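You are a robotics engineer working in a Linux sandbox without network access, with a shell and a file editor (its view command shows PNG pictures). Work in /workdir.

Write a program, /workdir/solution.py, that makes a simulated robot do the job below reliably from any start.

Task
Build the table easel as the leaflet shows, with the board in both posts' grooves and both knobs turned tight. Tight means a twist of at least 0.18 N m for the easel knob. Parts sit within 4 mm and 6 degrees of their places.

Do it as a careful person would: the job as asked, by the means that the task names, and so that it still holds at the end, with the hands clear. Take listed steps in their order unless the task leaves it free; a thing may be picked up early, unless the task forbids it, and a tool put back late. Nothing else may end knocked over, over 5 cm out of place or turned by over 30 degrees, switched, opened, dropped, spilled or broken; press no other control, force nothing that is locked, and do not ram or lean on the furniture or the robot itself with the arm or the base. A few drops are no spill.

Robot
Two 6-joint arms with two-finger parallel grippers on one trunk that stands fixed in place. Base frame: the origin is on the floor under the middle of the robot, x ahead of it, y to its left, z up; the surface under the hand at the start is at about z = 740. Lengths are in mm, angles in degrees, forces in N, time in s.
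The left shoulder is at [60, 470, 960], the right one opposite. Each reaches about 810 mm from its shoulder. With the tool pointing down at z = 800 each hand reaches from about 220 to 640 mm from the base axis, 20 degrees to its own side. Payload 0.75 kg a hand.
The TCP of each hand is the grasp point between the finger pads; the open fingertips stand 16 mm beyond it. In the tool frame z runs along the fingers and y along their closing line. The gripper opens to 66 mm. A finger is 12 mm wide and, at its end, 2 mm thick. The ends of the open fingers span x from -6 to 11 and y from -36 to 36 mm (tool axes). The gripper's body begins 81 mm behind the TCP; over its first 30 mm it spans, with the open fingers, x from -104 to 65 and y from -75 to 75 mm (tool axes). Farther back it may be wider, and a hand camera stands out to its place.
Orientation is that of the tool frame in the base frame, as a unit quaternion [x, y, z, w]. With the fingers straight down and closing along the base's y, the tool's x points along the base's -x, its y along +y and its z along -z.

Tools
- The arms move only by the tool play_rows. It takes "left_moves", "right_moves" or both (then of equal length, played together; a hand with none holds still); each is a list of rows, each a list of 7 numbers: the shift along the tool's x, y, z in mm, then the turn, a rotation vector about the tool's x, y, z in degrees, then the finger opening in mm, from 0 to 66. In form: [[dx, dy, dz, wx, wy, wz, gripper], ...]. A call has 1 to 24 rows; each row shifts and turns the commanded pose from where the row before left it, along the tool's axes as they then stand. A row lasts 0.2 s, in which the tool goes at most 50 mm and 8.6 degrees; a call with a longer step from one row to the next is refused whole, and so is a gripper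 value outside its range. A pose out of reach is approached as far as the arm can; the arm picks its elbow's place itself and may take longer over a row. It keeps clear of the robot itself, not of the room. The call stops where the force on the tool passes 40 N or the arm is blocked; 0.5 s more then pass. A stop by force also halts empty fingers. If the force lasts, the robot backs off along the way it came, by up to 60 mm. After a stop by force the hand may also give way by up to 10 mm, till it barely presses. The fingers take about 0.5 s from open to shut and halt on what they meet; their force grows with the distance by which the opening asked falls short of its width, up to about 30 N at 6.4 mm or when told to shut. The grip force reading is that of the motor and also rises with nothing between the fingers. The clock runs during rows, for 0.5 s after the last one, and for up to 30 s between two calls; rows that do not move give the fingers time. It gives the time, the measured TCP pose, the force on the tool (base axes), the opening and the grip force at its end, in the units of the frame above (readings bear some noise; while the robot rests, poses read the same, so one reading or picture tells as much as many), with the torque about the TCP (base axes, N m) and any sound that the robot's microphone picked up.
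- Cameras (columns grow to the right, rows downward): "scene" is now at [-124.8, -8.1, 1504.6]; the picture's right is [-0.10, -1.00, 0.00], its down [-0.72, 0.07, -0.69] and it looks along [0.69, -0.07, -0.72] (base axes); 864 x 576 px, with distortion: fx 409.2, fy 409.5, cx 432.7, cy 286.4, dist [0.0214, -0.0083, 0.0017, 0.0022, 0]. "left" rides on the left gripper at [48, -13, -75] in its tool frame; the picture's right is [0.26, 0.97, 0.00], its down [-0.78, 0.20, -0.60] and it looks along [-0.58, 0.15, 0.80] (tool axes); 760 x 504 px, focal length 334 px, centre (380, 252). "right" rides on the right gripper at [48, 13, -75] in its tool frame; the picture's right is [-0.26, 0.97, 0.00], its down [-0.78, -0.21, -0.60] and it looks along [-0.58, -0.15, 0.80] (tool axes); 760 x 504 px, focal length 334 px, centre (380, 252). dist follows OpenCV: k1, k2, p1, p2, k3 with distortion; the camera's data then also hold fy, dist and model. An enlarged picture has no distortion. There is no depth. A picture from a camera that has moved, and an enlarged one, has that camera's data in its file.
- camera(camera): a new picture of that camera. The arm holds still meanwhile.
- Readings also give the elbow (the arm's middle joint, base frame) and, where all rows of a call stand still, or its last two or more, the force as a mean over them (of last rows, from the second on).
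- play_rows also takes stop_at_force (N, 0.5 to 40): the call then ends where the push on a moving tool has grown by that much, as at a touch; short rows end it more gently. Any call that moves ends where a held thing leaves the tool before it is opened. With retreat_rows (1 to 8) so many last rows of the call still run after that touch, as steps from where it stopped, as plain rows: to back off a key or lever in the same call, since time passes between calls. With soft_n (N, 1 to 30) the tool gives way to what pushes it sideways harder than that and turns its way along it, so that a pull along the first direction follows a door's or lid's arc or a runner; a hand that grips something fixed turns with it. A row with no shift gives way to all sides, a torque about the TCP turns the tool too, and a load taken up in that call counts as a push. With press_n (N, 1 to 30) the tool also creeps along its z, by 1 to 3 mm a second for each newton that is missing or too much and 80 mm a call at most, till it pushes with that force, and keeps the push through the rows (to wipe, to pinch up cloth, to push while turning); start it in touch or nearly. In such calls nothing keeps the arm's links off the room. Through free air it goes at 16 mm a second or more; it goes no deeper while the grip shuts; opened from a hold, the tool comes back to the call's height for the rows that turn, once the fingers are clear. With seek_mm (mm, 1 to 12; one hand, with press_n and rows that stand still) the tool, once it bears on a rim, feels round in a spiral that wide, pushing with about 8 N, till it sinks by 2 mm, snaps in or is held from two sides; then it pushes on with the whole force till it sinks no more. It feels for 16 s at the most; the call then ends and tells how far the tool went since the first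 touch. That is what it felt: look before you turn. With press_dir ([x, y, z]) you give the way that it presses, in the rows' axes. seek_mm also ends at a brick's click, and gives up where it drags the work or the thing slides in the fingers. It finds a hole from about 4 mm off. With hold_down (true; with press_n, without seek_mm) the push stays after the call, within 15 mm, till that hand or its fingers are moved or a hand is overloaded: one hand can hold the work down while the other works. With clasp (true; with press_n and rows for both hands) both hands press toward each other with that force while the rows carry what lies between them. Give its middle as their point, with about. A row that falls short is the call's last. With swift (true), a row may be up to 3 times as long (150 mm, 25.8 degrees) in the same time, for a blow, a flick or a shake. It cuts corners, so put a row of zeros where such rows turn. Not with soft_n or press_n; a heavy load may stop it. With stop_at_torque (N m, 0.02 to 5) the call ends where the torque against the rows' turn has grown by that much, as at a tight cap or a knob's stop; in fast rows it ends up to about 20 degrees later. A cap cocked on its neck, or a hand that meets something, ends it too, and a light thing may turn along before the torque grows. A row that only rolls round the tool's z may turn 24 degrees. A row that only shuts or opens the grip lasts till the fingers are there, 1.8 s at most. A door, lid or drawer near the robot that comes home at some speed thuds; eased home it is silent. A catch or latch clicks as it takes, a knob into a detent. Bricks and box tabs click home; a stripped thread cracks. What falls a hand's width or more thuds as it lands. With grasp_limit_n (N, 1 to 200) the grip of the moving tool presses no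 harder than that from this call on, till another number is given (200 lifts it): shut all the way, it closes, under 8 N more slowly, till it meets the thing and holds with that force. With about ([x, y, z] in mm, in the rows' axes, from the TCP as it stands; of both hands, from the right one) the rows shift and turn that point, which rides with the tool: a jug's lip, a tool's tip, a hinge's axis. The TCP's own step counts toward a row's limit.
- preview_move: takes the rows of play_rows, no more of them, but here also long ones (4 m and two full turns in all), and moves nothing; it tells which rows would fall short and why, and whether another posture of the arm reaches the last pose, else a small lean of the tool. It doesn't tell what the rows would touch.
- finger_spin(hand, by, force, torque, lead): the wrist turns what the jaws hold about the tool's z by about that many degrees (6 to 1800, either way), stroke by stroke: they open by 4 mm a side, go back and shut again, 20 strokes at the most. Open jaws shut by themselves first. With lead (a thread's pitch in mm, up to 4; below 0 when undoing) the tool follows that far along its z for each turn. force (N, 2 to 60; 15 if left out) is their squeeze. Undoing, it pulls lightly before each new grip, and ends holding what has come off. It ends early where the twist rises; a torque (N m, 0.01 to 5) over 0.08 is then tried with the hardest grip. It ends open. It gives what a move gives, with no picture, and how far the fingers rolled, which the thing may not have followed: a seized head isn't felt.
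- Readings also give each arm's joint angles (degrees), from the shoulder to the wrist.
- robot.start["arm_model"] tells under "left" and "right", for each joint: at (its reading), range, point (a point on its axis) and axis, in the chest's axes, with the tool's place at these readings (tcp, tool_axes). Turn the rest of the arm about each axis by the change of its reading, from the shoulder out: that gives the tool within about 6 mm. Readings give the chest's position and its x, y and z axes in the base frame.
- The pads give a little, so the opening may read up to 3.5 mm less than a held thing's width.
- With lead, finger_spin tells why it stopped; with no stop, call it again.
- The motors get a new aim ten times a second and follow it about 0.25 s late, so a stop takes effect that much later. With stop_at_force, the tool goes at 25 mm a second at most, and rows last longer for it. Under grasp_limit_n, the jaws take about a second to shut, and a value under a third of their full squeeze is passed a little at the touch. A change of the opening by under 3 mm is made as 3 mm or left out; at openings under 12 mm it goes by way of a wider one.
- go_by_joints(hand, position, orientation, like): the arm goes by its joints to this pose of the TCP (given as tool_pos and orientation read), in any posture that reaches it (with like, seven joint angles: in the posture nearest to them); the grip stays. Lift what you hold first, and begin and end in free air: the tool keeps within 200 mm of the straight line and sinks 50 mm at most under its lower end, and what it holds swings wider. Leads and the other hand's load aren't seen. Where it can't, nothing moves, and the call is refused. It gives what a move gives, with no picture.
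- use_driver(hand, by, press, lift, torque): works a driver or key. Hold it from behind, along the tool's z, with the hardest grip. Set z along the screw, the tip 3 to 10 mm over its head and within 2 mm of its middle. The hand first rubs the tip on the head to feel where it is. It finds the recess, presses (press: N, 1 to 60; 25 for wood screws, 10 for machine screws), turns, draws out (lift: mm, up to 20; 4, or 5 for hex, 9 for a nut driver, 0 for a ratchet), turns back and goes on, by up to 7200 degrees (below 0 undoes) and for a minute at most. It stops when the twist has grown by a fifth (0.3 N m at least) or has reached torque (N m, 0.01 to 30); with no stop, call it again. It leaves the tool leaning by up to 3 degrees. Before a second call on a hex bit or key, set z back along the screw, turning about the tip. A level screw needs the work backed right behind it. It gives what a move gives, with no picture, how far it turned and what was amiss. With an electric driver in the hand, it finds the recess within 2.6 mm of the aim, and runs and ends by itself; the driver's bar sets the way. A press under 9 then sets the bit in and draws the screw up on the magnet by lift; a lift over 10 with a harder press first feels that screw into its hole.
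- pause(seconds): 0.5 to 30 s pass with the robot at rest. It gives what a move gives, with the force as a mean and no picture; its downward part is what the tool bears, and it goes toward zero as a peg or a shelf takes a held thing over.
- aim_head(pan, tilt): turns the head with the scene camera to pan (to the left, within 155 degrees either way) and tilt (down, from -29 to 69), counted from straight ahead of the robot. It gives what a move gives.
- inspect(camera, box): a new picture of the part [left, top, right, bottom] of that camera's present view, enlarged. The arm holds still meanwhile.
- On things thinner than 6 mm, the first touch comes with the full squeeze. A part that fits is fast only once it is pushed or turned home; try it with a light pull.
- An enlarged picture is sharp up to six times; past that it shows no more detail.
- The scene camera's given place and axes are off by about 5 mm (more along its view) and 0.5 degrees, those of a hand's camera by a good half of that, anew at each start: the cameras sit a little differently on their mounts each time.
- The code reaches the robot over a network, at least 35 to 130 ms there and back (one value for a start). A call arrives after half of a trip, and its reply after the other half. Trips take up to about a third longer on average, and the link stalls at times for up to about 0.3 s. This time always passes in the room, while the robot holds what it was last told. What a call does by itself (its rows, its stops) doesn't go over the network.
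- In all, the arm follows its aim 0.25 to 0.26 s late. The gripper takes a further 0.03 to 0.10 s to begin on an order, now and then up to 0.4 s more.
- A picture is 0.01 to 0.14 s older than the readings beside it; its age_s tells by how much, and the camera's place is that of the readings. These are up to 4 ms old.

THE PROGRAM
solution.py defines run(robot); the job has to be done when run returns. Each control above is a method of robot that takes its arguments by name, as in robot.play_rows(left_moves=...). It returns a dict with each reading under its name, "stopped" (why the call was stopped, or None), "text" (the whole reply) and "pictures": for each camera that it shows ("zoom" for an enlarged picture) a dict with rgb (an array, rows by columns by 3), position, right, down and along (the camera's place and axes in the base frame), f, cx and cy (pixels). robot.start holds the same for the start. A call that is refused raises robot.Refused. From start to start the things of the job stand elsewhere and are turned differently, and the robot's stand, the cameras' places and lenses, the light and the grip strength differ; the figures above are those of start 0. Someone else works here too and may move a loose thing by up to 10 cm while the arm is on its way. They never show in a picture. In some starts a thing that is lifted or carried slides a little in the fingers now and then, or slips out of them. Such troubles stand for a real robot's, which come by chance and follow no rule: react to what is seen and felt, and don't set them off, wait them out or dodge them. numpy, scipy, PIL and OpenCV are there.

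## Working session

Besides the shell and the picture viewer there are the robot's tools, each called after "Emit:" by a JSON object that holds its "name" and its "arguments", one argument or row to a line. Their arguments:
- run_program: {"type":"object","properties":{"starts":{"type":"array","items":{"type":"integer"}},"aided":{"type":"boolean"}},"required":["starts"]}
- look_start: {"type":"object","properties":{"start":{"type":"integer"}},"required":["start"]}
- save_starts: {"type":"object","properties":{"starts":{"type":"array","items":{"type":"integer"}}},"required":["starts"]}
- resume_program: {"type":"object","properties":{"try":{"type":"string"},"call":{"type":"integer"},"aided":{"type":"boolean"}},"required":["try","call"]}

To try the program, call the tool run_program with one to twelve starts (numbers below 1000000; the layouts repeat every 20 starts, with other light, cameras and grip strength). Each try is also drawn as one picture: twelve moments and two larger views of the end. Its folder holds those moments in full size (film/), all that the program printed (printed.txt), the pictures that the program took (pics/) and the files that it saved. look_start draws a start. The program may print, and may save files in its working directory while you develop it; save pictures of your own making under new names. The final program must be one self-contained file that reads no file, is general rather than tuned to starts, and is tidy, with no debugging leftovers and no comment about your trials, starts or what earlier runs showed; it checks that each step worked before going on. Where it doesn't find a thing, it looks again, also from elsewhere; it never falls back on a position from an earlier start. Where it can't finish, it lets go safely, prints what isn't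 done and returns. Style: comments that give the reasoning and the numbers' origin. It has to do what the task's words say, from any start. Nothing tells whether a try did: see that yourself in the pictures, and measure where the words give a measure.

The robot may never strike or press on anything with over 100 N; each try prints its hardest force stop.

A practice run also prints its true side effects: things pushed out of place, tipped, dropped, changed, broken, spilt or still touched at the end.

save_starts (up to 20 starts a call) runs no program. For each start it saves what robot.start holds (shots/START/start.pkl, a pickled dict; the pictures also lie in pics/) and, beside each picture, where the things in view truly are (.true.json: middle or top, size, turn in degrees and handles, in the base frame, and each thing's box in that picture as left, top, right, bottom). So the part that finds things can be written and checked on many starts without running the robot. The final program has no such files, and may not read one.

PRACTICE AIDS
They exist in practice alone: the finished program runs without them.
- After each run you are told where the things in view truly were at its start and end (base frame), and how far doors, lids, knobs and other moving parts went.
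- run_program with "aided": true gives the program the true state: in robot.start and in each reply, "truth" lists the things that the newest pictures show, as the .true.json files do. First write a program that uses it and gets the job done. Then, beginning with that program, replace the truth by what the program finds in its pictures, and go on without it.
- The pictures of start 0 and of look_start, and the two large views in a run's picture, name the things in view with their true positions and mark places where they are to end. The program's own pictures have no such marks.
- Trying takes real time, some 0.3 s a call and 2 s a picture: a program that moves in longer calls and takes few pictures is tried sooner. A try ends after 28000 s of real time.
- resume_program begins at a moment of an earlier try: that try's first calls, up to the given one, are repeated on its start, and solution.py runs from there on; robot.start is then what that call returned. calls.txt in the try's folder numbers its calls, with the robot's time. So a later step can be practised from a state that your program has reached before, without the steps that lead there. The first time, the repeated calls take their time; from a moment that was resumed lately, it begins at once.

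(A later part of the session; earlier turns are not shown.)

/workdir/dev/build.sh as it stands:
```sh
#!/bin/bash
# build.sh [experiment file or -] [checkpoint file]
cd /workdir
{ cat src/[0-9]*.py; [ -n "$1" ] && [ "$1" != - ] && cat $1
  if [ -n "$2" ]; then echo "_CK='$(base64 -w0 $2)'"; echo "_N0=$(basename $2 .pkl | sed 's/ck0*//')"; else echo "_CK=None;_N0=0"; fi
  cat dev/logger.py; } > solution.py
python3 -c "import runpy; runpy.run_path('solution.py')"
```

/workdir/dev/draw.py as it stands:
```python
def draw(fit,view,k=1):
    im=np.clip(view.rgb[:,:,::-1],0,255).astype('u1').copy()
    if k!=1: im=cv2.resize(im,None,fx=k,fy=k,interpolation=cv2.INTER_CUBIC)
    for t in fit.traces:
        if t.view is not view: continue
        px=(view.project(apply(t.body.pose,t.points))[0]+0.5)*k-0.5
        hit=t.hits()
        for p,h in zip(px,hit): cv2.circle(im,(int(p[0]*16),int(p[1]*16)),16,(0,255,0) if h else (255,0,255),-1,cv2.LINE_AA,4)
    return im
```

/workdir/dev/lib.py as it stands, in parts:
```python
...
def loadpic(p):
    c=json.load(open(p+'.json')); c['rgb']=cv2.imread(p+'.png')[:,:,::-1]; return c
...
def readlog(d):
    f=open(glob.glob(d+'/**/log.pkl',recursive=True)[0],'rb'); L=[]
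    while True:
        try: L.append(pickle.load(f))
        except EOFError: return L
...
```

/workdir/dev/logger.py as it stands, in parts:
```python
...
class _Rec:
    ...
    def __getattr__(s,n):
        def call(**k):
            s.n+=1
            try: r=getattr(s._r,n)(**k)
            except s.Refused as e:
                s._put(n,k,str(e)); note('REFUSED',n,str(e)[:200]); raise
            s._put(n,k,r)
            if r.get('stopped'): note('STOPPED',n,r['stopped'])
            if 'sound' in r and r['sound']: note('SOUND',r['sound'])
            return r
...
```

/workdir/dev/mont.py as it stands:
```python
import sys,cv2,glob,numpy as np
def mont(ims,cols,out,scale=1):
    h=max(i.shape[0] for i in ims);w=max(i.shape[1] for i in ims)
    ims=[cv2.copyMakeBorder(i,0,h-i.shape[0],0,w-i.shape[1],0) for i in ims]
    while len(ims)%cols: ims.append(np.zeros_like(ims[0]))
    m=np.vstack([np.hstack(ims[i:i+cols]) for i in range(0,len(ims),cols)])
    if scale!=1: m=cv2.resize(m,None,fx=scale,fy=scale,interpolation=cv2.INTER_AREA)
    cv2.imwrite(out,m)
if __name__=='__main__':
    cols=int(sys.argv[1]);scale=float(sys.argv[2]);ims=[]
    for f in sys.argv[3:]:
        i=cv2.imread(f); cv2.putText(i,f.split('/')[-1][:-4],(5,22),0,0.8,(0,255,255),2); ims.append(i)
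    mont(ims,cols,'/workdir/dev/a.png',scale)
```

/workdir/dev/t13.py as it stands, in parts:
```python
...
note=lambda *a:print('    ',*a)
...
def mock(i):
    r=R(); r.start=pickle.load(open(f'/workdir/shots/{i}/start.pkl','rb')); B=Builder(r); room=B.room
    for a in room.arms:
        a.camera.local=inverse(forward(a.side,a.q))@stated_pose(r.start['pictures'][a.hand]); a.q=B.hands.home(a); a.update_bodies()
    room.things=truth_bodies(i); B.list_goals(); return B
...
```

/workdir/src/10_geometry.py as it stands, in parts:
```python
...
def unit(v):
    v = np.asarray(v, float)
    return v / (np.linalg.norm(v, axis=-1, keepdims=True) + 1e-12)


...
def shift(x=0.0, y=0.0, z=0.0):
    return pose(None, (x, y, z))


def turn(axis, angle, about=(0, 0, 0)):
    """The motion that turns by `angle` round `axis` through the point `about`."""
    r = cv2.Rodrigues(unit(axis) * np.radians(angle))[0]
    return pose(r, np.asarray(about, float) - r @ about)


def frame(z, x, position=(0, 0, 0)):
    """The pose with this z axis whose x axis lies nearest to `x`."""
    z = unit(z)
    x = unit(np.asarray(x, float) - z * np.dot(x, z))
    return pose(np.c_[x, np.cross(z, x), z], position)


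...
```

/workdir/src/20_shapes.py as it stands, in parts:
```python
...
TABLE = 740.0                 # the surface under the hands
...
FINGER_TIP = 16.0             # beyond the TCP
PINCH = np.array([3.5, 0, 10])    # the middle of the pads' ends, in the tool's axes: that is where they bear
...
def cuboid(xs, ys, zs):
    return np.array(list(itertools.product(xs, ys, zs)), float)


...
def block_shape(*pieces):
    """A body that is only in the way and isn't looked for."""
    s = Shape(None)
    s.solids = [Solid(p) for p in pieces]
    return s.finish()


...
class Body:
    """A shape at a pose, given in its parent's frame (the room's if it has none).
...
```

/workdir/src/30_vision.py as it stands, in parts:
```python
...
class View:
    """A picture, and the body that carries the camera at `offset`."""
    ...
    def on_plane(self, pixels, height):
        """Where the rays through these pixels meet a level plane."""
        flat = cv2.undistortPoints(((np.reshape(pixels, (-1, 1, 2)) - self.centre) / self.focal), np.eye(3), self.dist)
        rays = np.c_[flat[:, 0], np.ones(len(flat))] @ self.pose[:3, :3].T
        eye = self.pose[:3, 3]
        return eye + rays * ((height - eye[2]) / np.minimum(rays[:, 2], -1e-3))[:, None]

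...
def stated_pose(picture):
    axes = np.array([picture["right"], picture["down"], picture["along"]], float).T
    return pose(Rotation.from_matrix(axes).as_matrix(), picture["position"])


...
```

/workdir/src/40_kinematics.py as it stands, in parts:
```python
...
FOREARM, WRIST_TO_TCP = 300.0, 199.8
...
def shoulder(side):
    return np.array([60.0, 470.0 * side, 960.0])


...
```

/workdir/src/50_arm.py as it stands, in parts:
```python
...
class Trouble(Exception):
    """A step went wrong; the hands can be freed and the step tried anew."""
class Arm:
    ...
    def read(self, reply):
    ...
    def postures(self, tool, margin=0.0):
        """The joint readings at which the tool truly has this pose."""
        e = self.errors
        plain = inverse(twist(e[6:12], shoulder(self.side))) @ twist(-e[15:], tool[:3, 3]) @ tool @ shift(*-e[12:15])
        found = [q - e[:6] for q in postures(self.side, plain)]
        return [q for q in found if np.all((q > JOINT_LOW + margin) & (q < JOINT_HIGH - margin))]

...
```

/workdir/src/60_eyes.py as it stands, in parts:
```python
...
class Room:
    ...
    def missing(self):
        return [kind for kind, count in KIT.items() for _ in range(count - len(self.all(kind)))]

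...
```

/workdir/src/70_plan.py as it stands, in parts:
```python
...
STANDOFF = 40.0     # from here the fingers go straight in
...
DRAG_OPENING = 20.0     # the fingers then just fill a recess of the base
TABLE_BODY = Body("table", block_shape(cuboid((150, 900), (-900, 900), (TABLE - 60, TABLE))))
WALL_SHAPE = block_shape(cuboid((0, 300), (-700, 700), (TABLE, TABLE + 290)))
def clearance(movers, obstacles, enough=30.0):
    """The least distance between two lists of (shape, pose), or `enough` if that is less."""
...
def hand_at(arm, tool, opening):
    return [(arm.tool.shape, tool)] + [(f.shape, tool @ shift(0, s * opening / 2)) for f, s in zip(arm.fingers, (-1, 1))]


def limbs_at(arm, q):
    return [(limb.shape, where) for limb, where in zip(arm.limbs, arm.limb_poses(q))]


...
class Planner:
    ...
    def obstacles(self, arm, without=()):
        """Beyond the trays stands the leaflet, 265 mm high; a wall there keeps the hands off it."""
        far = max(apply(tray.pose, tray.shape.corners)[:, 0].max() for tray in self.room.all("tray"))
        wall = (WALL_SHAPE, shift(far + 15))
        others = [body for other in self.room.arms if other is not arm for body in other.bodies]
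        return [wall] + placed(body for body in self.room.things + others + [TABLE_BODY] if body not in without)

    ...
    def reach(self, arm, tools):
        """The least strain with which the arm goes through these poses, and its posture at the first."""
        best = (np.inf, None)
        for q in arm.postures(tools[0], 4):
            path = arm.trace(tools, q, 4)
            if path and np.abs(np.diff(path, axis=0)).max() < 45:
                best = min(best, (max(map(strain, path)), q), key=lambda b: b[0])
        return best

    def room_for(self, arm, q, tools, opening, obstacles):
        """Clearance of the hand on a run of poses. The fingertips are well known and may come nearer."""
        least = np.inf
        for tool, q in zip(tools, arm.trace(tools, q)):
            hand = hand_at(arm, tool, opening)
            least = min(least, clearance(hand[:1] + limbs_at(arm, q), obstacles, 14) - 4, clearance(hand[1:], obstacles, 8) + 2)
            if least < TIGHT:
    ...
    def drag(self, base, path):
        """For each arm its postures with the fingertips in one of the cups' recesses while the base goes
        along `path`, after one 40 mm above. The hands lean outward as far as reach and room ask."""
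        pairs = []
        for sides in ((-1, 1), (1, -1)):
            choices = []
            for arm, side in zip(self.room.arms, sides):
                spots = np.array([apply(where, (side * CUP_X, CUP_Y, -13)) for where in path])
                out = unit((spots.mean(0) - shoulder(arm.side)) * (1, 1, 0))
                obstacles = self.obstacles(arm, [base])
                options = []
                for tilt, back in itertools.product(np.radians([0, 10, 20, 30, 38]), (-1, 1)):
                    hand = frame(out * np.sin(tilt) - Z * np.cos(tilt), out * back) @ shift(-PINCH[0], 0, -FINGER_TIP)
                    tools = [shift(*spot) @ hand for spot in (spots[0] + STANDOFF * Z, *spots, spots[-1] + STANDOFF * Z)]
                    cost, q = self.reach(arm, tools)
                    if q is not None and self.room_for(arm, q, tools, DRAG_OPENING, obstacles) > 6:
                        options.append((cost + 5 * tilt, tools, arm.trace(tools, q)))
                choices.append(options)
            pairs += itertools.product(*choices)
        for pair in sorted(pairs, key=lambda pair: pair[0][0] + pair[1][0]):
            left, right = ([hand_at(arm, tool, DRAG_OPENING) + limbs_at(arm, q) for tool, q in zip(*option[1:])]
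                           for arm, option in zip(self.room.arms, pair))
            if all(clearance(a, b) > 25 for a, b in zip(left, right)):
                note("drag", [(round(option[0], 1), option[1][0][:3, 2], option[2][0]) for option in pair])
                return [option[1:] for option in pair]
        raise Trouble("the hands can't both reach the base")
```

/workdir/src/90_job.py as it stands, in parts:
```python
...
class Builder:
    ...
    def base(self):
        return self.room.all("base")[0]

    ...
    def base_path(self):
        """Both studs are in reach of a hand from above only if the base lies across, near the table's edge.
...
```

View /workdir/dev/a.png

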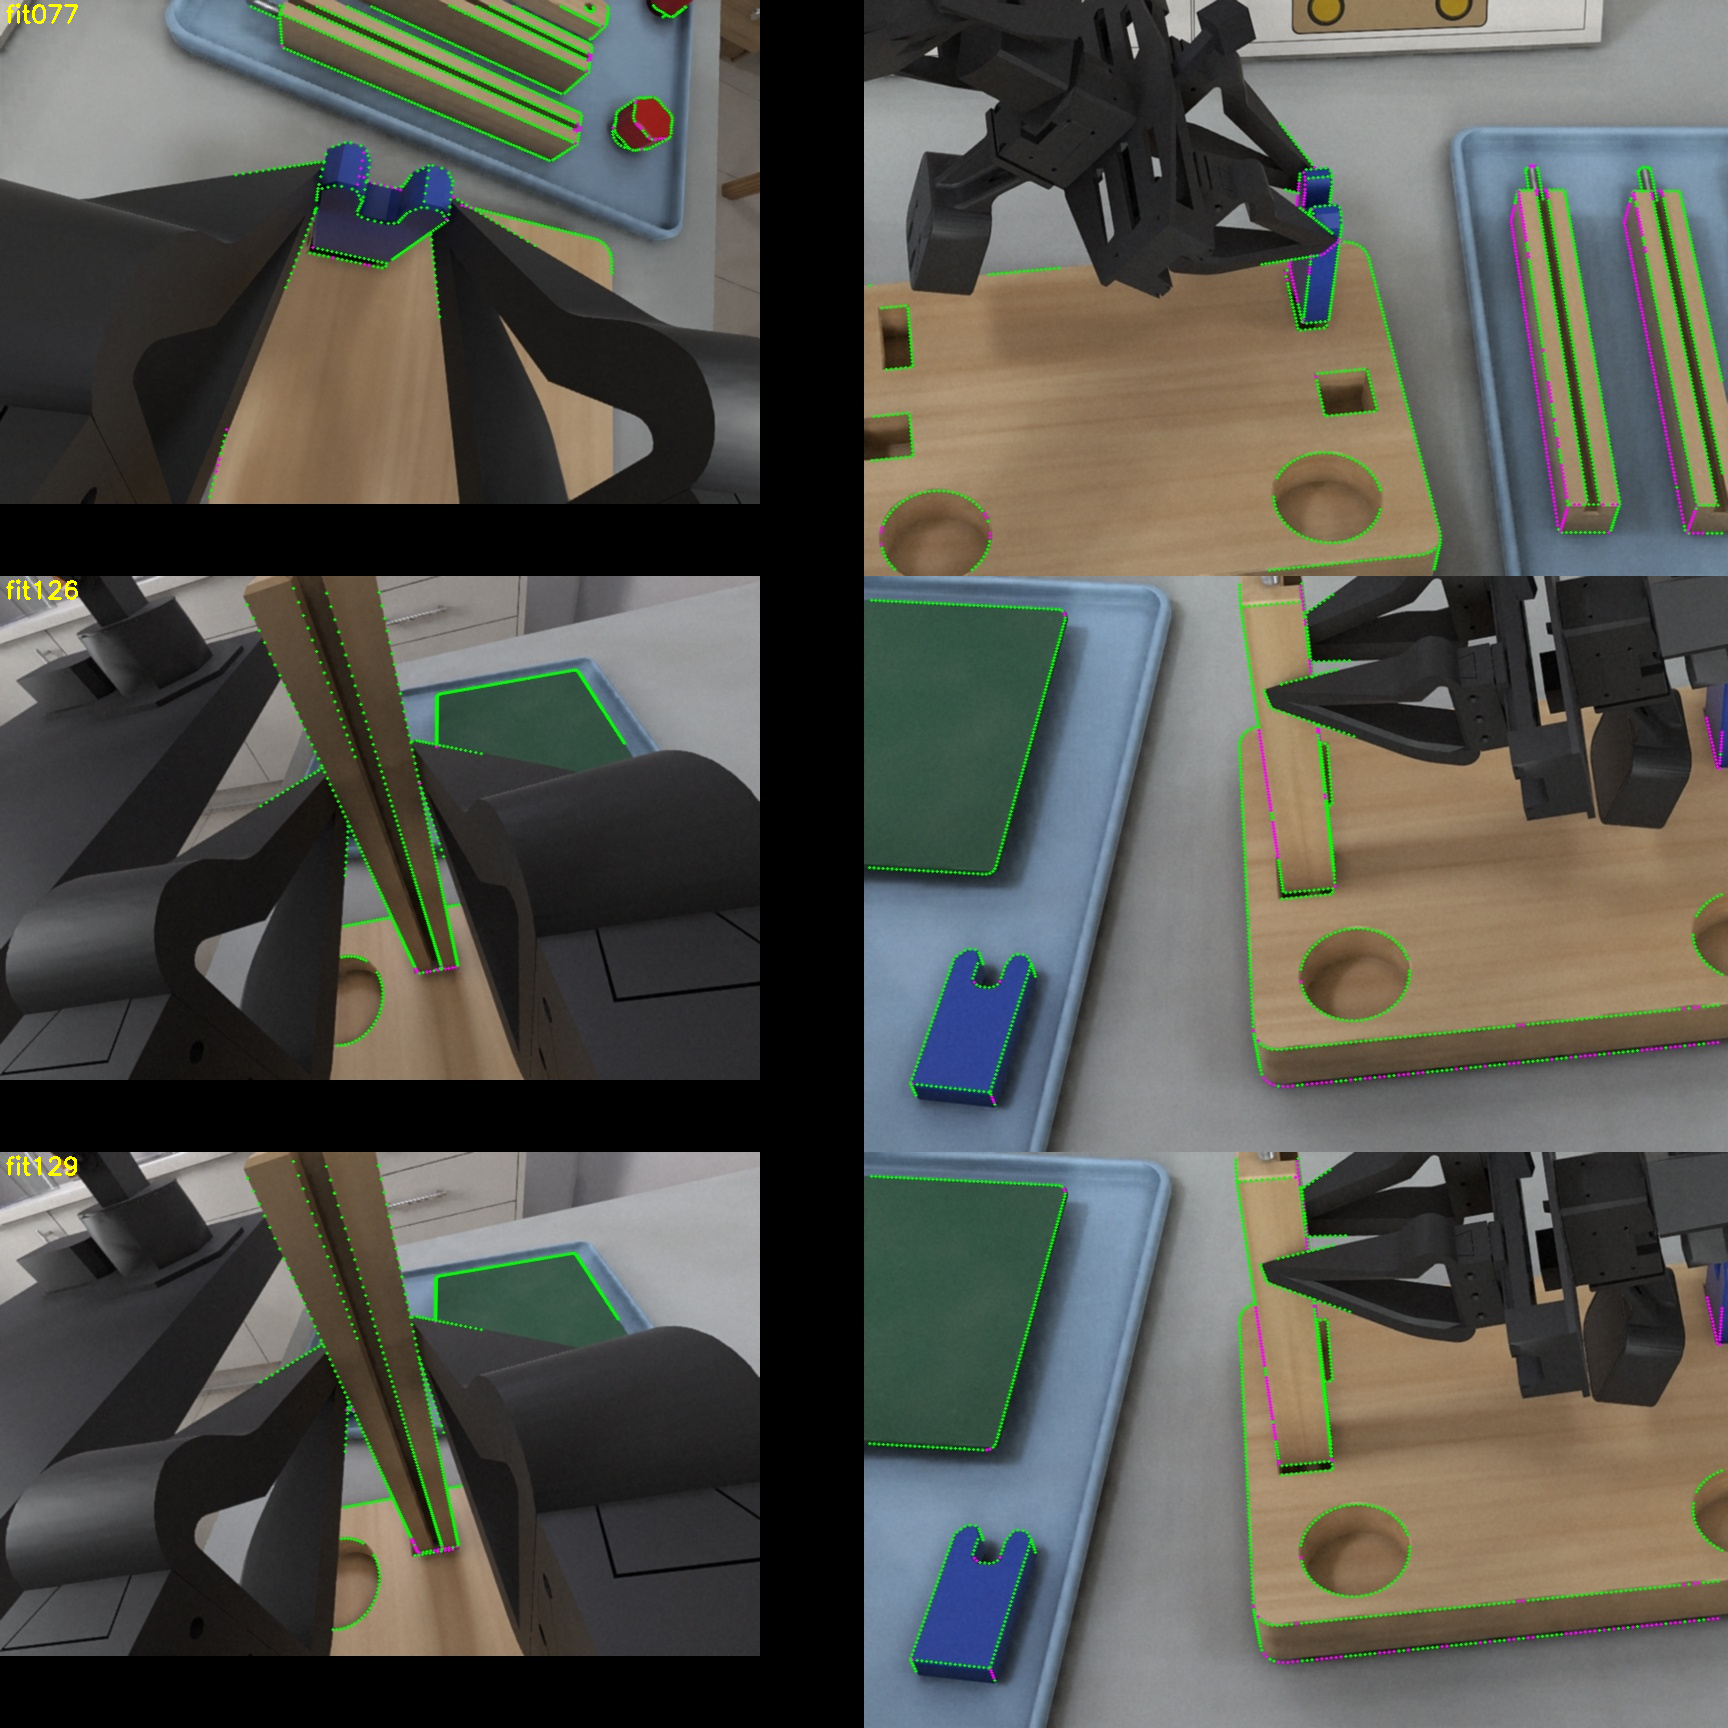

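```bash
cd /workdir && sed -n '1,8p;22,30p' runs/012_start15/calls.txt | cut -c1-150; tail -2 runs/012_start15/calls.txt | cut -c1-150; ls runs/012_start15/pics/*right.png | tr '\n' ' ' | sed 's/runs.012_start15.pics.//g'; python3 dev/mont.py 2 0.9 runs/012_start15/pics/007_scene.png runs/012_start15/pics/129_right.png
```

```text
1 0.1 s camera
2 2.0 s go_by_joints
3 2.1 s camera
4 4.2 s go_by_joints
5 5.3 s aim_head
6 5.4 s camera
7 5.5 s inspect
8 6.1 s inspect
22 17.6 s go_by_joints
23 17.9 s camera
24 20.6 s go_by_joints
25 20.7 s camera
26 23.5 s go_by_joints
27 23.6 s camera
28 26.8 s go_by_joints
29 26.8 s camera
30 30.4 s go_by_joints
129 159.2 s camera
130 159.3 s inspect
000_right.png 003_right.png 037_right.png 040_right.png 042_right.png 045_right.png 106_right.png 110_right.png 117_right.png 129_right.png 137_right.png 142_right.png 147_right.png 151_right.png 156_right.png 
```

View /workdir/dev/a.png

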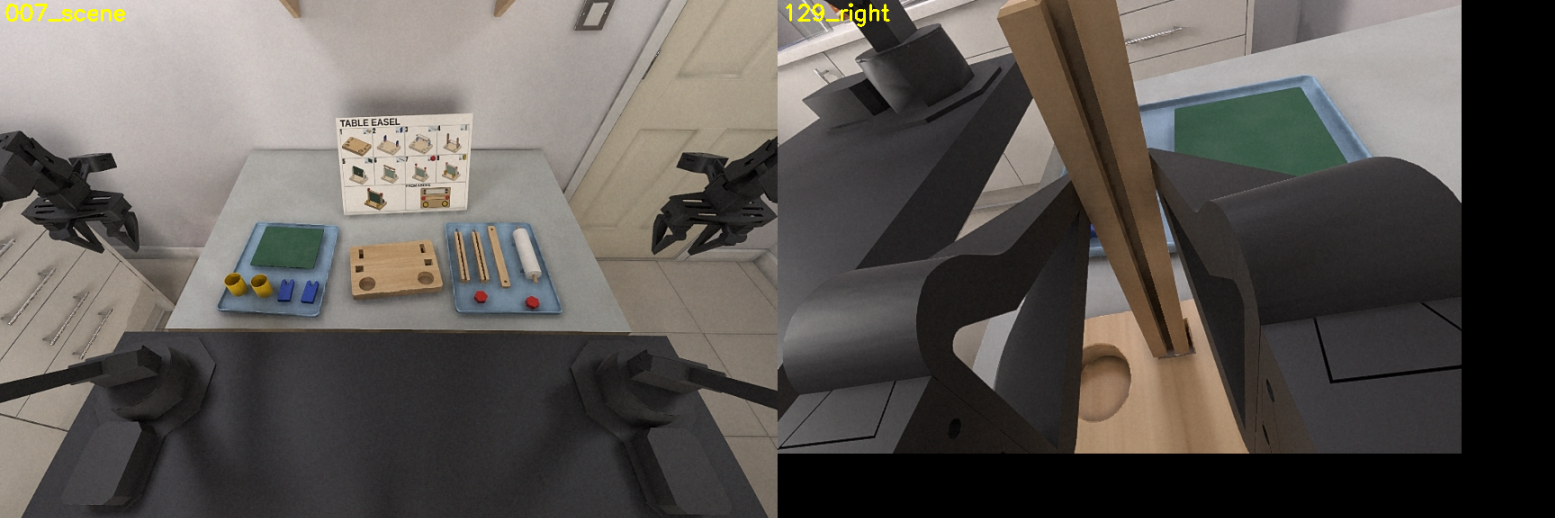

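```bash
cd /workdir && sed -i "s/s._put(n,k,str(e)); note('REFUSED'/s.n-=1; note('REFUSED'/" dev/logger.py && python3 - <<'E'
exec(open('/workdir/dev/lib.py').read())
for i,(n,k,r) in enumerate(readlog('runs/012_start15')):
    if isinstance(r,str): print(i,n,np.round(k['position']),r[:250])
E
```

```text
53 go_by_joints [ 323.  -13. 1219.] it found no way there; nothing moved
101 go_by_joints [ 450.    6. 1270.] it found no way there; nothing moved
103 go_by_joints [ 450.    6. 1270.] it found no way there; nothing moved
105 go_by_joints [ 450.    6. 1270.] it found no way there; nothing moved
```

```bash
cd /workdir && python3 - <<'E'
exec(open('/workdir/dev/lib.py').read())
p=loadpic('runs/012_start15/pics/007_scene'); v=View(p,Body('h'),stated_pose(p))
for h in (820,833,845): print(h,v.on_plane(np.array([[125,333],[667,337],[400,334.5],[190,338]])/0.9,h).round().tolist())
print(v.on_plane(np.array([[166,330],[630,334]])/0.9,740).round())
p=loadpic('runs/012_start15/pics/129_right'); v=View(p,Body('h'),stated_pose(p))
for h in (820,833,845): print(h,v.on_plane((np.array([[1000,55],[855,235]])-(778,0))/0.9,h).round().tolist())
p='src/70_plan.py'; s=open(p).read()
a=s.index("                out = unit((spots.mean(0)"); b=s.index("                    cost, q = self.reach(arm, tools)\n                    if q is not None and self.room_for")
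s=s[:a]+'''                obstacles = self.obstacles(arm, [base])
                options = []
                for lean, back in itertools.product((0, 0.15, 0.3), (-1, 1)):
                    tools = []
                    for spot in (spots[0] + STANDOFF * Z, *spots, spots[-1] + STANDOFF * Z):
                        out = (spot - shoulder(arm.side)) * (1, 1, 0)
                        # The wrist is kept within 555 mm of the shoulder, where the elbow is still well bent.
                        sine = np.clip((np.linalg.norm(out) - 555) / (WRIST_TO_TCP + FINGER_TIP), lean, 0.7)
                        hand = frame(unit(out) * sine - Z * np.sqrt(1 - sine ** 2), out * back, spot)
                        tools.append(hand @ shift(-PINCH[0], 0, -FINGER_TIP))
'''+s[b:]
s=s.replace("cost + 5 * tilt, tools","cost + 5 * lean, tools")
s=s.replace('''TABLE_BODY = Body("table", block_shape(cuboid((150, 900), (-900, 900), (TABLE - 60, TABLE))))''','''# The table, and the robot's own platform, on which the arms stand 127 mm below their shoulders.
FURNITURE = Body("furniture", block_shape(cuboid((150, 900), (-900, 900), (TABLE - 60, TABLE)),
                                          cuboid((-300, 175), (-620, 620), (TABLE, 833))))''').replace("[TABLE_BODY]","[FURNITURE]")
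open(p,'w').write(s)
E
sed -i 's/^note=lambda.*/note=lambda *a:print("    ",*a) if a[0]=="drag" or "-v" in os.environ.get("V","") else print("    ",*a[1:7],end="")/' dev/t13.py
(python3 dev/t13.py 10 3 > dev/o1.txt 2>&1 & python3 dev/t13.py 12 8 > dev/o2.txt 2>&1; wait; cat dev/o1.txt dev/o2.txt | cut -c1-200 | sed 's/np.float64//g;s/array//g')
```

```text
820 [[182.0, 601.0, 820.0], [174.0, -621.0, 820.0], [177.0, -25.0, 820.0], [169.0, 449.0, 820.0]]
833 [[176.0, 589.0, 833.0], [169.0, -609.0, 833.0], [171.0, -24.0, 833.0], [164.0, 440.0, 833.0]]
845 [[171.0, 579.0, 845.0], [163.0, -598.0, 845.0], [165.0, -24.0, 845.0], [158.0, 432.0, 845.0]]
[[ 227.  572.  740.]
 [ 218. -606.  740.]]
820 [[134.0, 544.0, 820.0], [133.0, 166.0, 820.0]]
833 [[160.0, 495.0, 833.0], [159.0, 153.0, 833.0]]
845 [[184.0, 450.0, 845.0], [183.0, 141.0, 845.0]]
start 10
Traceback (most recent call last):
  File "/workdir/dev/t13.py", line 34, in <module>
    for i in map(int,sys.argv[1:]): dry(i)
                                    ~~~^^^
  File "/workdir/dev/t13.py", line 15, in dry
    t=time.time(); P.drag(B.base,path); B.base.pose=path[-1]; print('    drag %.1fs'%(time.time()-t),len(path),path[-1][:2,3])
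                   ~~~~~~^^^^^^^^^^^^^
  File "/workdir/src/70_plan.py", line 340, in drag
    raise Trouble("the hands can't both reach the base")
Trouble: the hands can't both reach the base
start 12
Traceback (most recent call last):
  File "/workdir/dev/t13.py", line 34, in <module>
    for i in map(int,sys.argv[1:]): dry(i)
                                    ~~~^^^
  File "/workdir/dev/t13.py", line 15, in dry
    t=time.time(); P.drag(B.base,path); B.base.pose=path[-1]; print('    drag %.1fs'%(time.time()-t),len(path),path[-1][:2,3])
                   ~~~~~~^^^^^^^^^^^^^
  File "/workdir/src/70_plan.py", line 340, in drag
    raise Trouble("the hands can't both reach the base")
Trouble: the hands can't both reach the base
```

```bash
cd /workdir && sed -i 's/(TABLE, 833))))/(TABLE, 836))))/; s/on which the arms stand 127 mm below their shoulders/which ends 115 mm ahead of the shoulders/' src/70_plan.py && cat > dev/t16.py <<'E'
import sys; sys.argv=sys.argv[:1]
exec(open('/workdir/dev/t13.py').read())
for i in (12,10):
  B=mock(i); P=B.planner; path=B.base_path()
  r0=P.reach; f0=P.room_for
  def reach(arm,tools):
    r=r0(arm,tools); print(arm.hand,'reach',r[0] if r[1] is None else (round(r[0]),r[1].round()),[len(arm.postures(t,4)) for t in tools][::3]); return r
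  def room_for(*a):
    r=f0(*a); print('   room',r); return r
  P.reach=reach; P.room_for=room_for
  try: P.drag(B.base,path)
  except Trouble as e: print(e)
E
python3 dev/t16.py | cut -c1-140 | sed 's/np.float64//g;s/array//g' | head -36
```

```text
left reach (0, ([-44.,  39.,  80.,   0.,  61.,   0.])) [1, 1, 1]
   room 10
left reach inf [0, 0, 0]
left reach (0, ([-44.,  33.,  90.,  -0.,  48.,   0.])) [1, 1, 1]
   room 10
left reach inf [0, 0, 0]
left reach (0, ([-44.,  29., 100.,  -0.,  34.,   0.])) [1, 1, 1]
   room 10
left reach inf [0, 0, 0]
right reach (2, ([50., 51., 56.,  0., 70., -0.])) [1, 1, 1]
   room 10
right reach inf [0, 0, 0]
right reach (0, ([50., 47., 65.,  0., 60., -0.])) [1, 1, 1]
   room 10
right reach inf [0, 0, 0]
right reach (0, ([50., 41., 77.,  0., 44., -0.])) [1, 1, 1]
   room 10
right reach inf [0, 0, 0]
left reach (2, ([-54.,  52.,  56.,  -0.,  54.,   0.])) [1, 1, 1]
   room 10
left reach inf [0, 0, 0]
left reach (2, ([-54.,  52.,  56.,  -0.,  54.,   0.])) [1, 1, 1]
   room 10
left reach inf [0, 0, 0]
left reach (2, ([-54.,  52.,  56.,  -0.,  54.,   0.])) [1, 1, 1]
   room 10
left reach inf [0, 0, 0]
right reach (5, ([59., 56., 57.,  0., 26., -0.])) [1, 1, 1]
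   room 10
right reach inf [0, 0, 0]
right reach (5, ([59., 56., 57.,  0., 26., -0.])) [1, 1, 1]
   room 10
right reach inf [0, 0, 0]
right reach (5, ([59., 56., 57.,  0., 26., -0.])) [1, 1, 1]
   room 10
right reach inf [0, 0, 0]
```

```bash
cd /workdir && python3 - <<'E'
p='src/70_plan.py'; s=open(p).read()
s=s.replace("for lean, back in itertools.product((0, 0.15, 0.3), (-1, 1)):","for lean, roll in itertools.product((0, 0.2), range(-150, 151, 50)):")
s=s.replace("np.sqrt(1 - sine ** 2), out * back, spot)","np.sqrt(1 - sine ** 2), -out, spot) @ turn(Z, roll)")
s=s.replace("options.append((cost + 5 * lean, tools","options.append((cost + 5 * lean + abs(np.sin(np.radians(roll))), tools").replace("CUP_Y, -13)","CUP_Y, -12)")
open(p,'w').write(s)
E
(python3 dev/t13.py 10 3 > dev/o1.txt 2>&1 & python3 dev/t13.py 12 8 > dev/o2.txt 2>&1; wait; cat dev/o1.txt dev/o2.txt | sed 's/np.float64//g;s/array//g' | cut -c1-200 )
```

```text
start 10
Traceback (most recent call last):
  File "/workdir/dev/t13.py", line 34, in <module>
    for i in map(int,sys.argv[1:]): dry(i)
                                    ~~~^^^
  File "/workdir/dev/t13.py", line 15, in dry
    t=time.time(); P.drag(B.base,path); B.base.pose=path[-1]; print('    drag %.1fs'%(time.time()-t),len(path),path[-1][:2,3])
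                   ~~~~~~^^^^^^^^^^^^^
  File "/workdir/src/70_plan.py", line 340, in drag
    raise Trouble("the hands can't both reach the base")
Trouble: the hands can't both reach the base
start 12
     drag [((0.0), ([ 0.,  0., -1.]), ([-43.78,  38.44,  80.28,   0.  ,  61.28,   0.  ])), ((1.5), ([ 0.13,  0.15, -0.98]), ([ 49.88,  43.59,  71.54,   0.05,  53.33, 149.78]))]
    drag 1.9s 6 [405.  25.]
     right fork -> right fork 8.7 left [ 0.   -3.28 46.  ]         plan 1.5s ways 1.7s [2, 2, 1] z [-0.   -0.82 -0.57]
     left fork -> left fork 6.1 left [ 0.   -2.85 46.  ]         plan 0.9s ways 2.9s [1, 3, 1] z [-0.   -0.94 -0.34]
     paper roll -> paper roll 3.5 right [0. 0. 0.]         plan 0.8s ways 1.6s [1, 2, 2] z [ 0.49  0.17 -0.85]
     left post -> left post 10.5 right [  0.   0. 160.]         plan 1.0s ways 3.9s [1, 3, 2] z [-0.  1. -0.]
     right post -> socket 9.4 right [  0.   0. 100.]         plan 3.4s ways 3.8s [1, 3, 1] z [ 0.  1. -0.]
     right post -> right post 1.4 right [  0.   0. 130.]         plan 1.0s ways 7.0s [2, 1, 2] z [ 0.  0. -1.]
     board -> board 7.6 left [  0.   0. -67.]         plan 1.0s ways 3.1s [1, 3, 2] z [ 0.   -0.53 -0.85]
     rail -> rail 7.3 right [0.   0.   2.85]         plan 0.4s ways 3.4s [1, 2, 1] z [ 0.    0.34 -0.94]
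     left knob -> rail's top 1.8 right [ 0.  0. 13.]         plan 3.0s ways 2.6s [1, 4, 1] z [ 0.25  0.43 -0.87]
     left knob -> left knob 0.2 left [-1.75  3.03 15.  ]         plan 0.1s ways 0.9s [1, 1, 1] z [ 0.  0. -1.]
     right knob -> right knob 0.2 right [-1.75  3.03 15.  ]         plan 0.1s ways 1.1s [1, 2, 1] z [ 0.  0. -1.]
     right cup -> right cup 1.5 left [ 0.  0. 38.]         plan 4.2s ways 10.2s [1, 3, 2] z [ 0.46 -0.19 -0.87]
     left cup -> left cup 1.3 left [ 0.  0. 38.]         plan 8.7s ways 3.9s [1, 3, 2] z [ 0.34 -0.   -0.94]
start 8
     drag [((1.7), ([ 0.11, -0.08, -0.99]), ([ -37.51,   49.91,   58.8 ,   -0.03,   63.55, -149.81])), ((3.1), ([ 0.16,  0.29, -0.94]), ([  61.38,   50.84,   59.15,   -0.08,   50.71, -149.78]))]
    drag 4.2s 19 [337.43  27.44]
     right fork -> right fork 6.7 left [ 0.   -3.28 46.  ]         plan 3.1s ways 1.7s [2, 2, 1] z [-0.   -0.82 -0.57]
     left fork -> left fork 6.0 left [ 0.   -2.85 46.  ]         plan 1.5s ways 2.1s [1, 3, 1] z [-0.   -0.94 -0.34]
     paper roll -> paper roll 3.1 right [0. 0. 0.]         plan 0.9s ways 1.6s [1, 2, 2] z [ 0.49  0.17 -0.85]
     left post -> left post 4.6 right [  0.   0. 130.]         plan 1.1s ways 3.8s [1, 3, 2] z [-0.    0.98 -0.17]
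     right post -> socket 7.0 right [  0.   0. 100.]         plan 2.7s ways 3.2s [1, 3, 1] z [ 0.  1. -0.]
     right post -> right post 1.3 right [  0.   0. 115.]         plan 1.2s ways 102.1s [2, 2, 2] z [-0.   -0.17 -0.98]
     board -> board 7.7 left [  0.   0. -67.]         plan 1.4s ways 10.1s [1, 3, 2] z [ 0.   -0.53 -0.85]
     rail -> rail 6.0 right [0.   0.   2.28]         plan 0.6s ways 4.2s [1, 2, 1] z [-0.    0.17 -0.98]
     left knob -> rail's top 0.8 right [ 0.  0. 13.]         plan 3.1s ways 2.1s [1, 2, 1] z [ 0.    0.17 -0.98]
     left knob -> left knob 0.1 left [-1.75 -3.03 15.  ]         plan 0.1s ways 0.9s [1, 1, 1] z [ 0.  0. -1.]
     right knob -> right knob 0.0 right [ 3.5  0.  15. ]         plan 0.1s ways 2.3s [1, 3, 1] z [ 0.  0. -1.]
     right cup -> right cup 1.4 left [ 0.  0. 38.]         plan 6.8s ways 7.7s [1, 3, 2] z [ 0.34 -0.   -0.94]
     left cup -> left cup 1.3 left [ 0.  0. 38.]         plan 7.8s ways 5.2s [1, 2, 2] z [ 0.32  0.13 -0.94]
```

```bash
cd /workdir && cat > dev/t16.py <<'E'
import sys; sys.argv=sys.argv[:1]
exec(open('/workdir/dev/t13.py').read())
for i in (10,):
  B=mock(i); P=B.planner; path=B.base_path()
  r0=P.reach; f0=P.room_for
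  def reach(arm,tools):
    r=r0(arm,tools); print('\n',arm.hand,r[0] if r[1] is None else (round(r[0]),r[1].round()),end=''); return r
  def room_for(*a):
    r=f0(*a); print('   room',round(r),end=''); return r
  P.reach=reach; P.room_for=room_for
  try: P.drag(B.base,path)
  except Trouble as e: print(e)
E
python3 dev/t16.py | sed 's/np.float64//g;s/array//g' | awk 'NR%14<8' | cut -c1-100
```

```text
 left (2, ([ -56.,   52.,   60.,   -0.,   38., -150.]))   room 10
 left (2, ([-55.,  53.,  59.,  -0.,  38., -99.]))   room 10
 left (3, ([-55.,  53.,  57.,  -0.,  39., -50.]))   room 10
 left (3, ([-56.,  54.,  57.,  -0.,  39.,   0.]))   room 10
 left (3, ([-56.,  53.,  57.,   0.,  39.,  50.]))   room 10
 left (2, ([-56.,  53.,  59.,   0.,  38.,  99.]))   room 10
 left (2, ([-56.,  53.,  59.,   0.,  38.,  99.]))   room 10
 left (2, ([-56.,  52.,  60.,   0.,  38., 150.]))   room 10
 right (3, ([  39.,   54.,   60.,   -0.,   30., -150.]))   room 10
 right (3, ([ 39.,  54.,  59.,  -0.,  30., -99.]))   room 10
 right (3, ([ 39.,  55.,  58.,  -0.,  31., -50.]))   room 10
 right (3, ([39., 55., 57.,  0., 31., -0.]))   room 10
 right (3, ([38., 55., 58.,  0., 31., 50.]))   room 10
 right (3, ([38., 54., 59.,  0., 30., 99.]))   room 10
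 right (3, ([38., 54., 59.,  0., 30., 99.]))   room 10
 right (3, ([ 39.,  54.,  60.,   0.,  30., 150.]))   room 10
 left inf
 left inf
 left inf
 left inf
 left inf
 left inf
 left inf
 left inf
 right (2, ([  47.,   47.,   65.,    0.,   69., -150.]))   room 10
 right (2, ([  47.,   47.,   64.,    0.,   69., -100.]))   room 10
 right (2, ([ 47.,  48.,  62.,   0.,  70., -50.]))   room 10
 right (2, ([46., 48., 62.,  0., 70., -0.]))   room 10
 right (2, ([46., 48., 62.,  0., 70., 50.]))   room 10
 right (2, ([ 46.,  47.,  64.,   0.,  69., 100.]))   room 10
 right (2, ([ 46.,  39.,  80.,   0.,  49., 100.]))   room 10
 right (2, ([ 46.,  39.,  81.,   0.,  49., 150.]))   room 10the hands can't both reach the base
```

```bash
cd /workdir && python3 - <<'E'
p='src/70_plan.py'; s=open(p).read()
a=s.index("        for pair in sorted(pairs, key"); b=s.index('        raise Trouble("the hands can\'t both reach the base")')
s=s[:a]+'''        best = (np.inf, None)
        for pair in sorted(pairs, key=lambda pair: pair[0][0] + pair[1][0]):
            cost, least = pair[0][0] + pair[1][0], 30
            for k in range(0, len(path) + 2, 2):
                if least > 8 and cost + (30 - least) / 4 < best[0]:
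                    least = clearance(*(hand_at(arm, tools[k], DRAG_OPENING) + limbs_at(arm, postures[k])
                                        for arm, (_, tools, postures) in zip(self.room.arms, pair)), least)
            if least > 8 and cost + (30 - least) / 4 < best[0]:
                best = (cost + (30 - least) / 4, [option[1:] for option in pair])
                note("drag", round(cost, 1), round(least), [option[2][0].round() for option in pair])
        if best[1]:
            return best[1]
'''+s[b:]
open(p,'w').write(s)
E
cat > dev/t16.py <<'E'
import sys; sys.argv=sys.argv[:1]
exec(open('/workdir/dev/t13.py').read())
N=[]; note=lambda *a:N.append(a)
for i in (1,3,6,7,8,10,13,18,0,5,14,19):
  B=mock(i); P=B.planner
  if B.room.missing(): continue
  try:
    while (path:=B.base_path()):
        t=time.time(); P.drag(B.base,path); B.base.pose=path[-1]; print(i,'%.1fs'%(time.time()-t),*N[-1][1:3],*N[-1][3])
  except Trouble as e: print(i,e)
E
python3 dev/t16.py | sed 's/np.float64//g;s/array//g' | cut -c1-140
```

```text
1 5.6s 5.0 20 [-60.  51.  59.   0.  49. 150.] [ 40.  51.  58.   0.  50. 100.]
3 3.8s 5.4 25 [ -45.   50.   58.   -0.   68. -100.] [  45.   36.   85.   -0.   47. -100.]
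3 4.1s 3.9 29 [-64.  43.  73.   0.  52. 150.] [ 45.  51.  58.   0.  63. 100.]
6 5.7s 5.1 21 [-56.  43.  73.   0.  53. 150.] [44. 53. 59.  0. 36. 99.]
7 3.5s 4.2 10 [ -66.   52.   58.   -0.   42. -100.] [ 37.  46.  66.   0.  68. 100.]
8 3.8s 4.9 28 [ -38.   50.   59.   -0.   64. -150.] [  61.   51.   59.   -0.   51. -150.]
10 4.3s 7.9 22 [-56.  52.  60.   0.  38. 150.] [38. 54. 59.  0. 30. 99.]
13 5.5s 5.1 18 [ -61.   51.   59.   -0.   45. -150.] [40. 52. 57.  0. 53. 50.]
18 5.1s 6.5 20 [-45.  53.  59.  -0.  37. -99.] [  58.   43.   73.   -0.   53. -150.]
0 2.0s 2.0 30 [-57.  44.  70.   0.  54. 150.] [ 44.  26. 103.   0.  51. 150.]
5 1.3s 1.0 30 [ -60.   43.   72.    0.   65. -150.] [ 50.  26. 103.   0.  51. 150.]
14 2.8s 2.0 30 [-53.  43.  73.   0.  53. 150.] [ 42.  37.  83.   0.  60. 150.]
19 2.1s 1.2 30 [ -45.   34.   88.    0.   58. -150.] [ 54.  47.  64.   0.  69. 150.]
```

```bash
cd /workdir && dev/build.sh
```

```text
(no output)
```

Emit:
{"name": "run_program", "arguments": {
  "starts": [0,1,8,12]
}}

```text
start 0: the program ran to its end; ended at 313 s after 225 calls; force stops 0; side effects: easel post0 is still touched; picture: runs/013_start0/film.png
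truly, at the start (base frame, mm): easel base middle [418.0, -96.0, 755.0], turned -93.0 degrees; roll fork middle [348.0, 205.0, 750.0], turned -91.0 degrees; grooved post middle [462.0, -314.0, 755.0], turned -51.0 degrees; water cup middle [355.0, 338.0, 771.0], turned -95.0 degrees; roll fork middle [342.0, 137.0, 750.0], turned -98.0 degrees; grooved post middle [462.0, -368.0, 755.0], turned -51.0 degrees; water cup middle [349.0, 266.0, 771.0], turned -95.0 degrees; easel board middle [501.0, 225.0, 758.0], turned -95.0 degrees; easel rail middle [462.0, -426.0, 750.0], turned 1.0 degrees; paper roll middle [458.0, -504.0, 767.0], turned 1.0 degrees; easel knob middle [309.0, -349.0, 754.0], turned 91.0 degrees; easel knob middle [310.0, -429.0, 754.0], turned 91.0 degrees; easel tray middle [441.0, 230.0, 748.0], turned -95.0 degrees; easel tray middle [432.0, -418.0, 752.0], turned -89.0 degrees; leaflet middle [758.0, -142.0, 873.0], turned -85.0 degrees
truly, at the end (base frame, mm): easel base middle [350.0, -68.0, 755.0], turned -90.0 degrees; roll fork middle [404.0, -160.0, 782.0], turned 180.0 degrees; grooved post middle [463.0, -314.0, 785.0], turned 175.0 degrees; water cup middle [355.0, 339.0, 771.0], turned -95.0 degrees; roll fork middle [405.0, 24.0, 782.0], turned 180.0 degrees; grooved post middle [462.0, -368.0, 755.0], turned 87.0 degrees; water cup middle [349.0, 267.0, 771.0], turned -95.0 degrees; easel board middle [501.0, 226.0, 758.0], turned -95.0 degrees; easel rail middle [462.0, -426.0, 750.0], turned 1.0 degrees; paper roll middle [404.0, -68.0, 803.0], turned -90.0 degrees; easel knob middle [309.0, -349.0, 754.0], turned 91.0 degrees; easel knob middle [310.0, -429.0, 754.0], turned 91.0 degrees; easel tray middle [432.0,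 -418.0, 752.0], turned -89.0 degrees; leaflet middle [758.0, -142.0, 873.0], turned -85.0 degrees
CRASH Trouble("the post isn't where it was expected")
calls 223 wall 365 s

start 1: the program ran to its end; ended at 174 s after 122 calls; force stops 0; side effects: easel base is still touched; picture: runs/013_start1/film.png
truly, at the start (base frame, mm): easel base middle [453.0, -17.0, 755.0], turned 5.0 degrees; roll fork middle [362.0, 266.0, 750.0], turned -77.0 degrees; grooved post middle [471.0, -206.0, 755.0], turned -59.0 degrees; water cup middle [338.0, 397.0, 771.0], turned -81.0 degrees; roll fork middle [372.0, 199.0, 750.0], turned -84.0 degrees; grooved post middle [471.0, -260.0, 755.0], turned -59.0 degrees; water cup middle [349.0, 325.0, 771.0], turned -81.0 degrees; easel board middle [506.0, 321.0, 758.0], turned -81.0 degrees; easel rail middle [470.0, -318.0, 750.0], turned 0.0 degrees; paper roll middle [465.0, -396.0, 767.0], turned 0.0 degrees; easel knob middle [318.0, -240.0, 754.0], turned 90.0 degrees; easel knob middle [303.0, -400.0, 754.0], turned 38.0 degrees; easel tray middle [447.0, 312.0, 748.0], turned -81.0 degrees; easel tray middle [440.0, -310.0, 752.0], turned -90.0 degrees
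truly, at the end (base frame, mm): easel base middle [370.0, 0.0, 755.0], turned -89.0 degrees; roll fork middle [362.0, 266.0, 750.0], turned -77.0 degrees; grooved post middle [471.0, -206.0, 755.0], turned -59.0 degrees; water cup middle [338.0, 397.0, 771.0], turned -81.0 degrees; roll fork middle [372.0, 199.0, 750.0], turned -84.0 degrees; grooved post middle [471.0, -260.0, 755.0], turned -59.0 degrees; water cup middle [349.0, 325.0, 771.0], turned -81.0 degrees; easel board middle [506.0, 321.0, 758.0], turned -81.0 degrees; easel rail middle [470.0, -318.0, 750.0], turned 0.0 degrees; paper roll middle [465.0, -396.0, 767.0], turned 0.0 degrees; easel knob middle [318.0, -240.0, 754.0], turned 90.0 degrees; easel knob middle [303.0, -400.0, 754.0], turned 38.0 degrees; easel tray middle [447.0, 312.0, 748.0], turned -81.0 degrees; easel tray middle [440.0, -310.0, 752.0], turned -90.0 degrees
CRASH Trouble("the right arm can't move so: row 1 steps farther than a row can; nothing moved")
calls 121 wall 195 s

start 8: the program ran to its end; ended at 405 s after 290 calls; force stops 1, the hardest at 40 N; side effects: none; picture: runs/013_start8/film.png
truly, at the start (base frame, mm): easel base middle [453.0, 44.0, 755.0], turned -168.0 degrees; roll fork middle [346.0, 347.0, 750.0], turned -81.0 degrees; grooved post middle [479.0, -163.0, 755.0], turned -61.0 degrees; water cup middle [331.0, 479.0, 771.0], turned -85.0 degrees; roll fork middle [353.0, 279.0, 750.0], turned -88.0 degrees; grooved post middle [476.0, -217.0, 755.0], turned -61.0 degrees; water cup middle [337.0, 407.0, 771.0], turned -85.0 degrees; easel board middle [494.0, 393.0, 758.0], turned -85.0 degrees; easel rail middle [476.0, -289.0, 750.0], turned 168.0 degrees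; paper roll middle [463.0, -353.0, 767.0], turned -3.0 degrees; easel knob middle [325.0, -189.0, 754.0], turned 87.0 degrees; easel knob middle [316.0, -321.0, 754.0], turned -36.0 degrees; easel tray middle [434.0, 388.0, 748.0], turned -85.0 degrees; easel tray middle [443.0, -266.0, 752.0], turned -93.0 degrees; leaflet middle [764.0, 68.0, 873.0], turned -94.0 degrees
truly, at the end (base frame, mm): easel base middle [348.0, 31.0, 755.0], turned -92.0 degrees; roll fork middle [399.0, -63.0, 782.0], turned 178.0 degrees; grooved post middle [479.0, -164.0, 755.0], turned 128.0 degrees; water cup middle [331.0, 482.0, 771.0], turned -85.0 degrees; roll fork middle [405.0, 121.0, 782.0], turned 178.0 degrees; grooved post middle [476.0, -217.0, 755.0], turned 128.0 degrees; water cup middle [337.0, 410.0, 771.0], turned -85.0 degrees; easel board middle [494.0, 395.0, 758.0], turned -85.0 degrees; easel rail middle [476.0, -290.0, 750.0], turned 168.0 degrees; paper roll middle [403.0, 32.0, 803.0], turned 88.0 degrees; easel knob middle [325.0, -189.0, 754.0], turned 87.0 degrees; easel knob middle [316.0, -321.0, 754.0], turned -36.0 degrees; easel tray middle [443.0, -266.0, 752.0], turned -93.0 degrees; leaflet middle [764.0, 68.0, 873.0], turned -94.0 degrees; easel tray middle [434.0, 390.0, 748.0], turned -85.0 degrees
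CRASH Trouble("the post isn't where it was expected")
calls 287 wall 442 s

start 12: the program ran to its end; ended at 78 s after 60 calls; force stops 0; side effects: easel base is still touched; picture: runs/013_start12/film.png
truly, at the start (base frame, mm): easel base middle [473.0, 50.0, 755.0], turned -87.0 degrees; roll fork middle [420.0, 351.0, 750.0], turned -82.0 degrees; grooved post middle [521.0, -156.0, 755.0], turned -55.0 degrees; water cup middle [408.0, 483.0, 771.0], turned -86.0 degrees; roll fork middle [425.0, 283.0, 750.0], turned -89.0 degrees; grooved post middle [521.0, -210.0, 755.0], turned -55.0 degrees; water cup middle [413.0, 411.0, 771.0], turned -86.0 degrees; easel board middle [569.0, 393.0, 758.0], turned -86.0 degrees; easel rail middle [520.0, -268.0, 750.0], turned 0.0 degrees; paper roll middle [515.0, -346.0, 767.0], turned 0.0 degrees; easel knob middle [368.0, -190.0, 754.0], turned 90.0 degrees; easel knob middle [353.0, -294.0, 754.0], turned 52.0 degrees; easel tray middle [509.0, 389.0, 748.0], turned -86.0 degrees; easel tray middle [490.0, -260.0, 752.0], turned -90.0 degrees
truly, at the end (base frame, mm): easel base middle [418.0, 29.0, 755.0], turned -90.0 degrees; roll fork middle [420.0, 351.0, 750.0], turned -82.0 degrees; grooved post middle [521.0, -156.0, 755.0], turned -55.0 degrees; water cup middle [408.0, 483.0, 771.0], turned -86.0 degrees; roll fork middle [425.0, 283.0, 750.0], turned -89.0 degrees; grooved post middle [521.0, -210.0, 755.0], turned -55.0 degrees; water cup middle [413.0, 411.0, 771.0], turned -86.0 degrees; easel board middle [569.0, 393.0, 758.0], turned -86.0 degrees; easel rail middle [520.0, -268.0, 750.0], turned 0.0 degrees; paper roll middle [515.0, -346.0, 767.0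], turned 0.0 degrees; easel knob middle [368.0, -190.0, 754.0], turned 90.0 degrees; easel knob middle [353.0, -294.0, 754.0], turned 52.0 degrees; easel tray middle [490.0, -260.0, 752.0], turned -90.0 degrees; easel tray middle [509.0, 389.0, 748.0], turned -86.0 degrees
CRASH Trouble("the left arm can't move so: row 1 steps farther than a row can; nothing moved")
calls 59 wall 95 s
```

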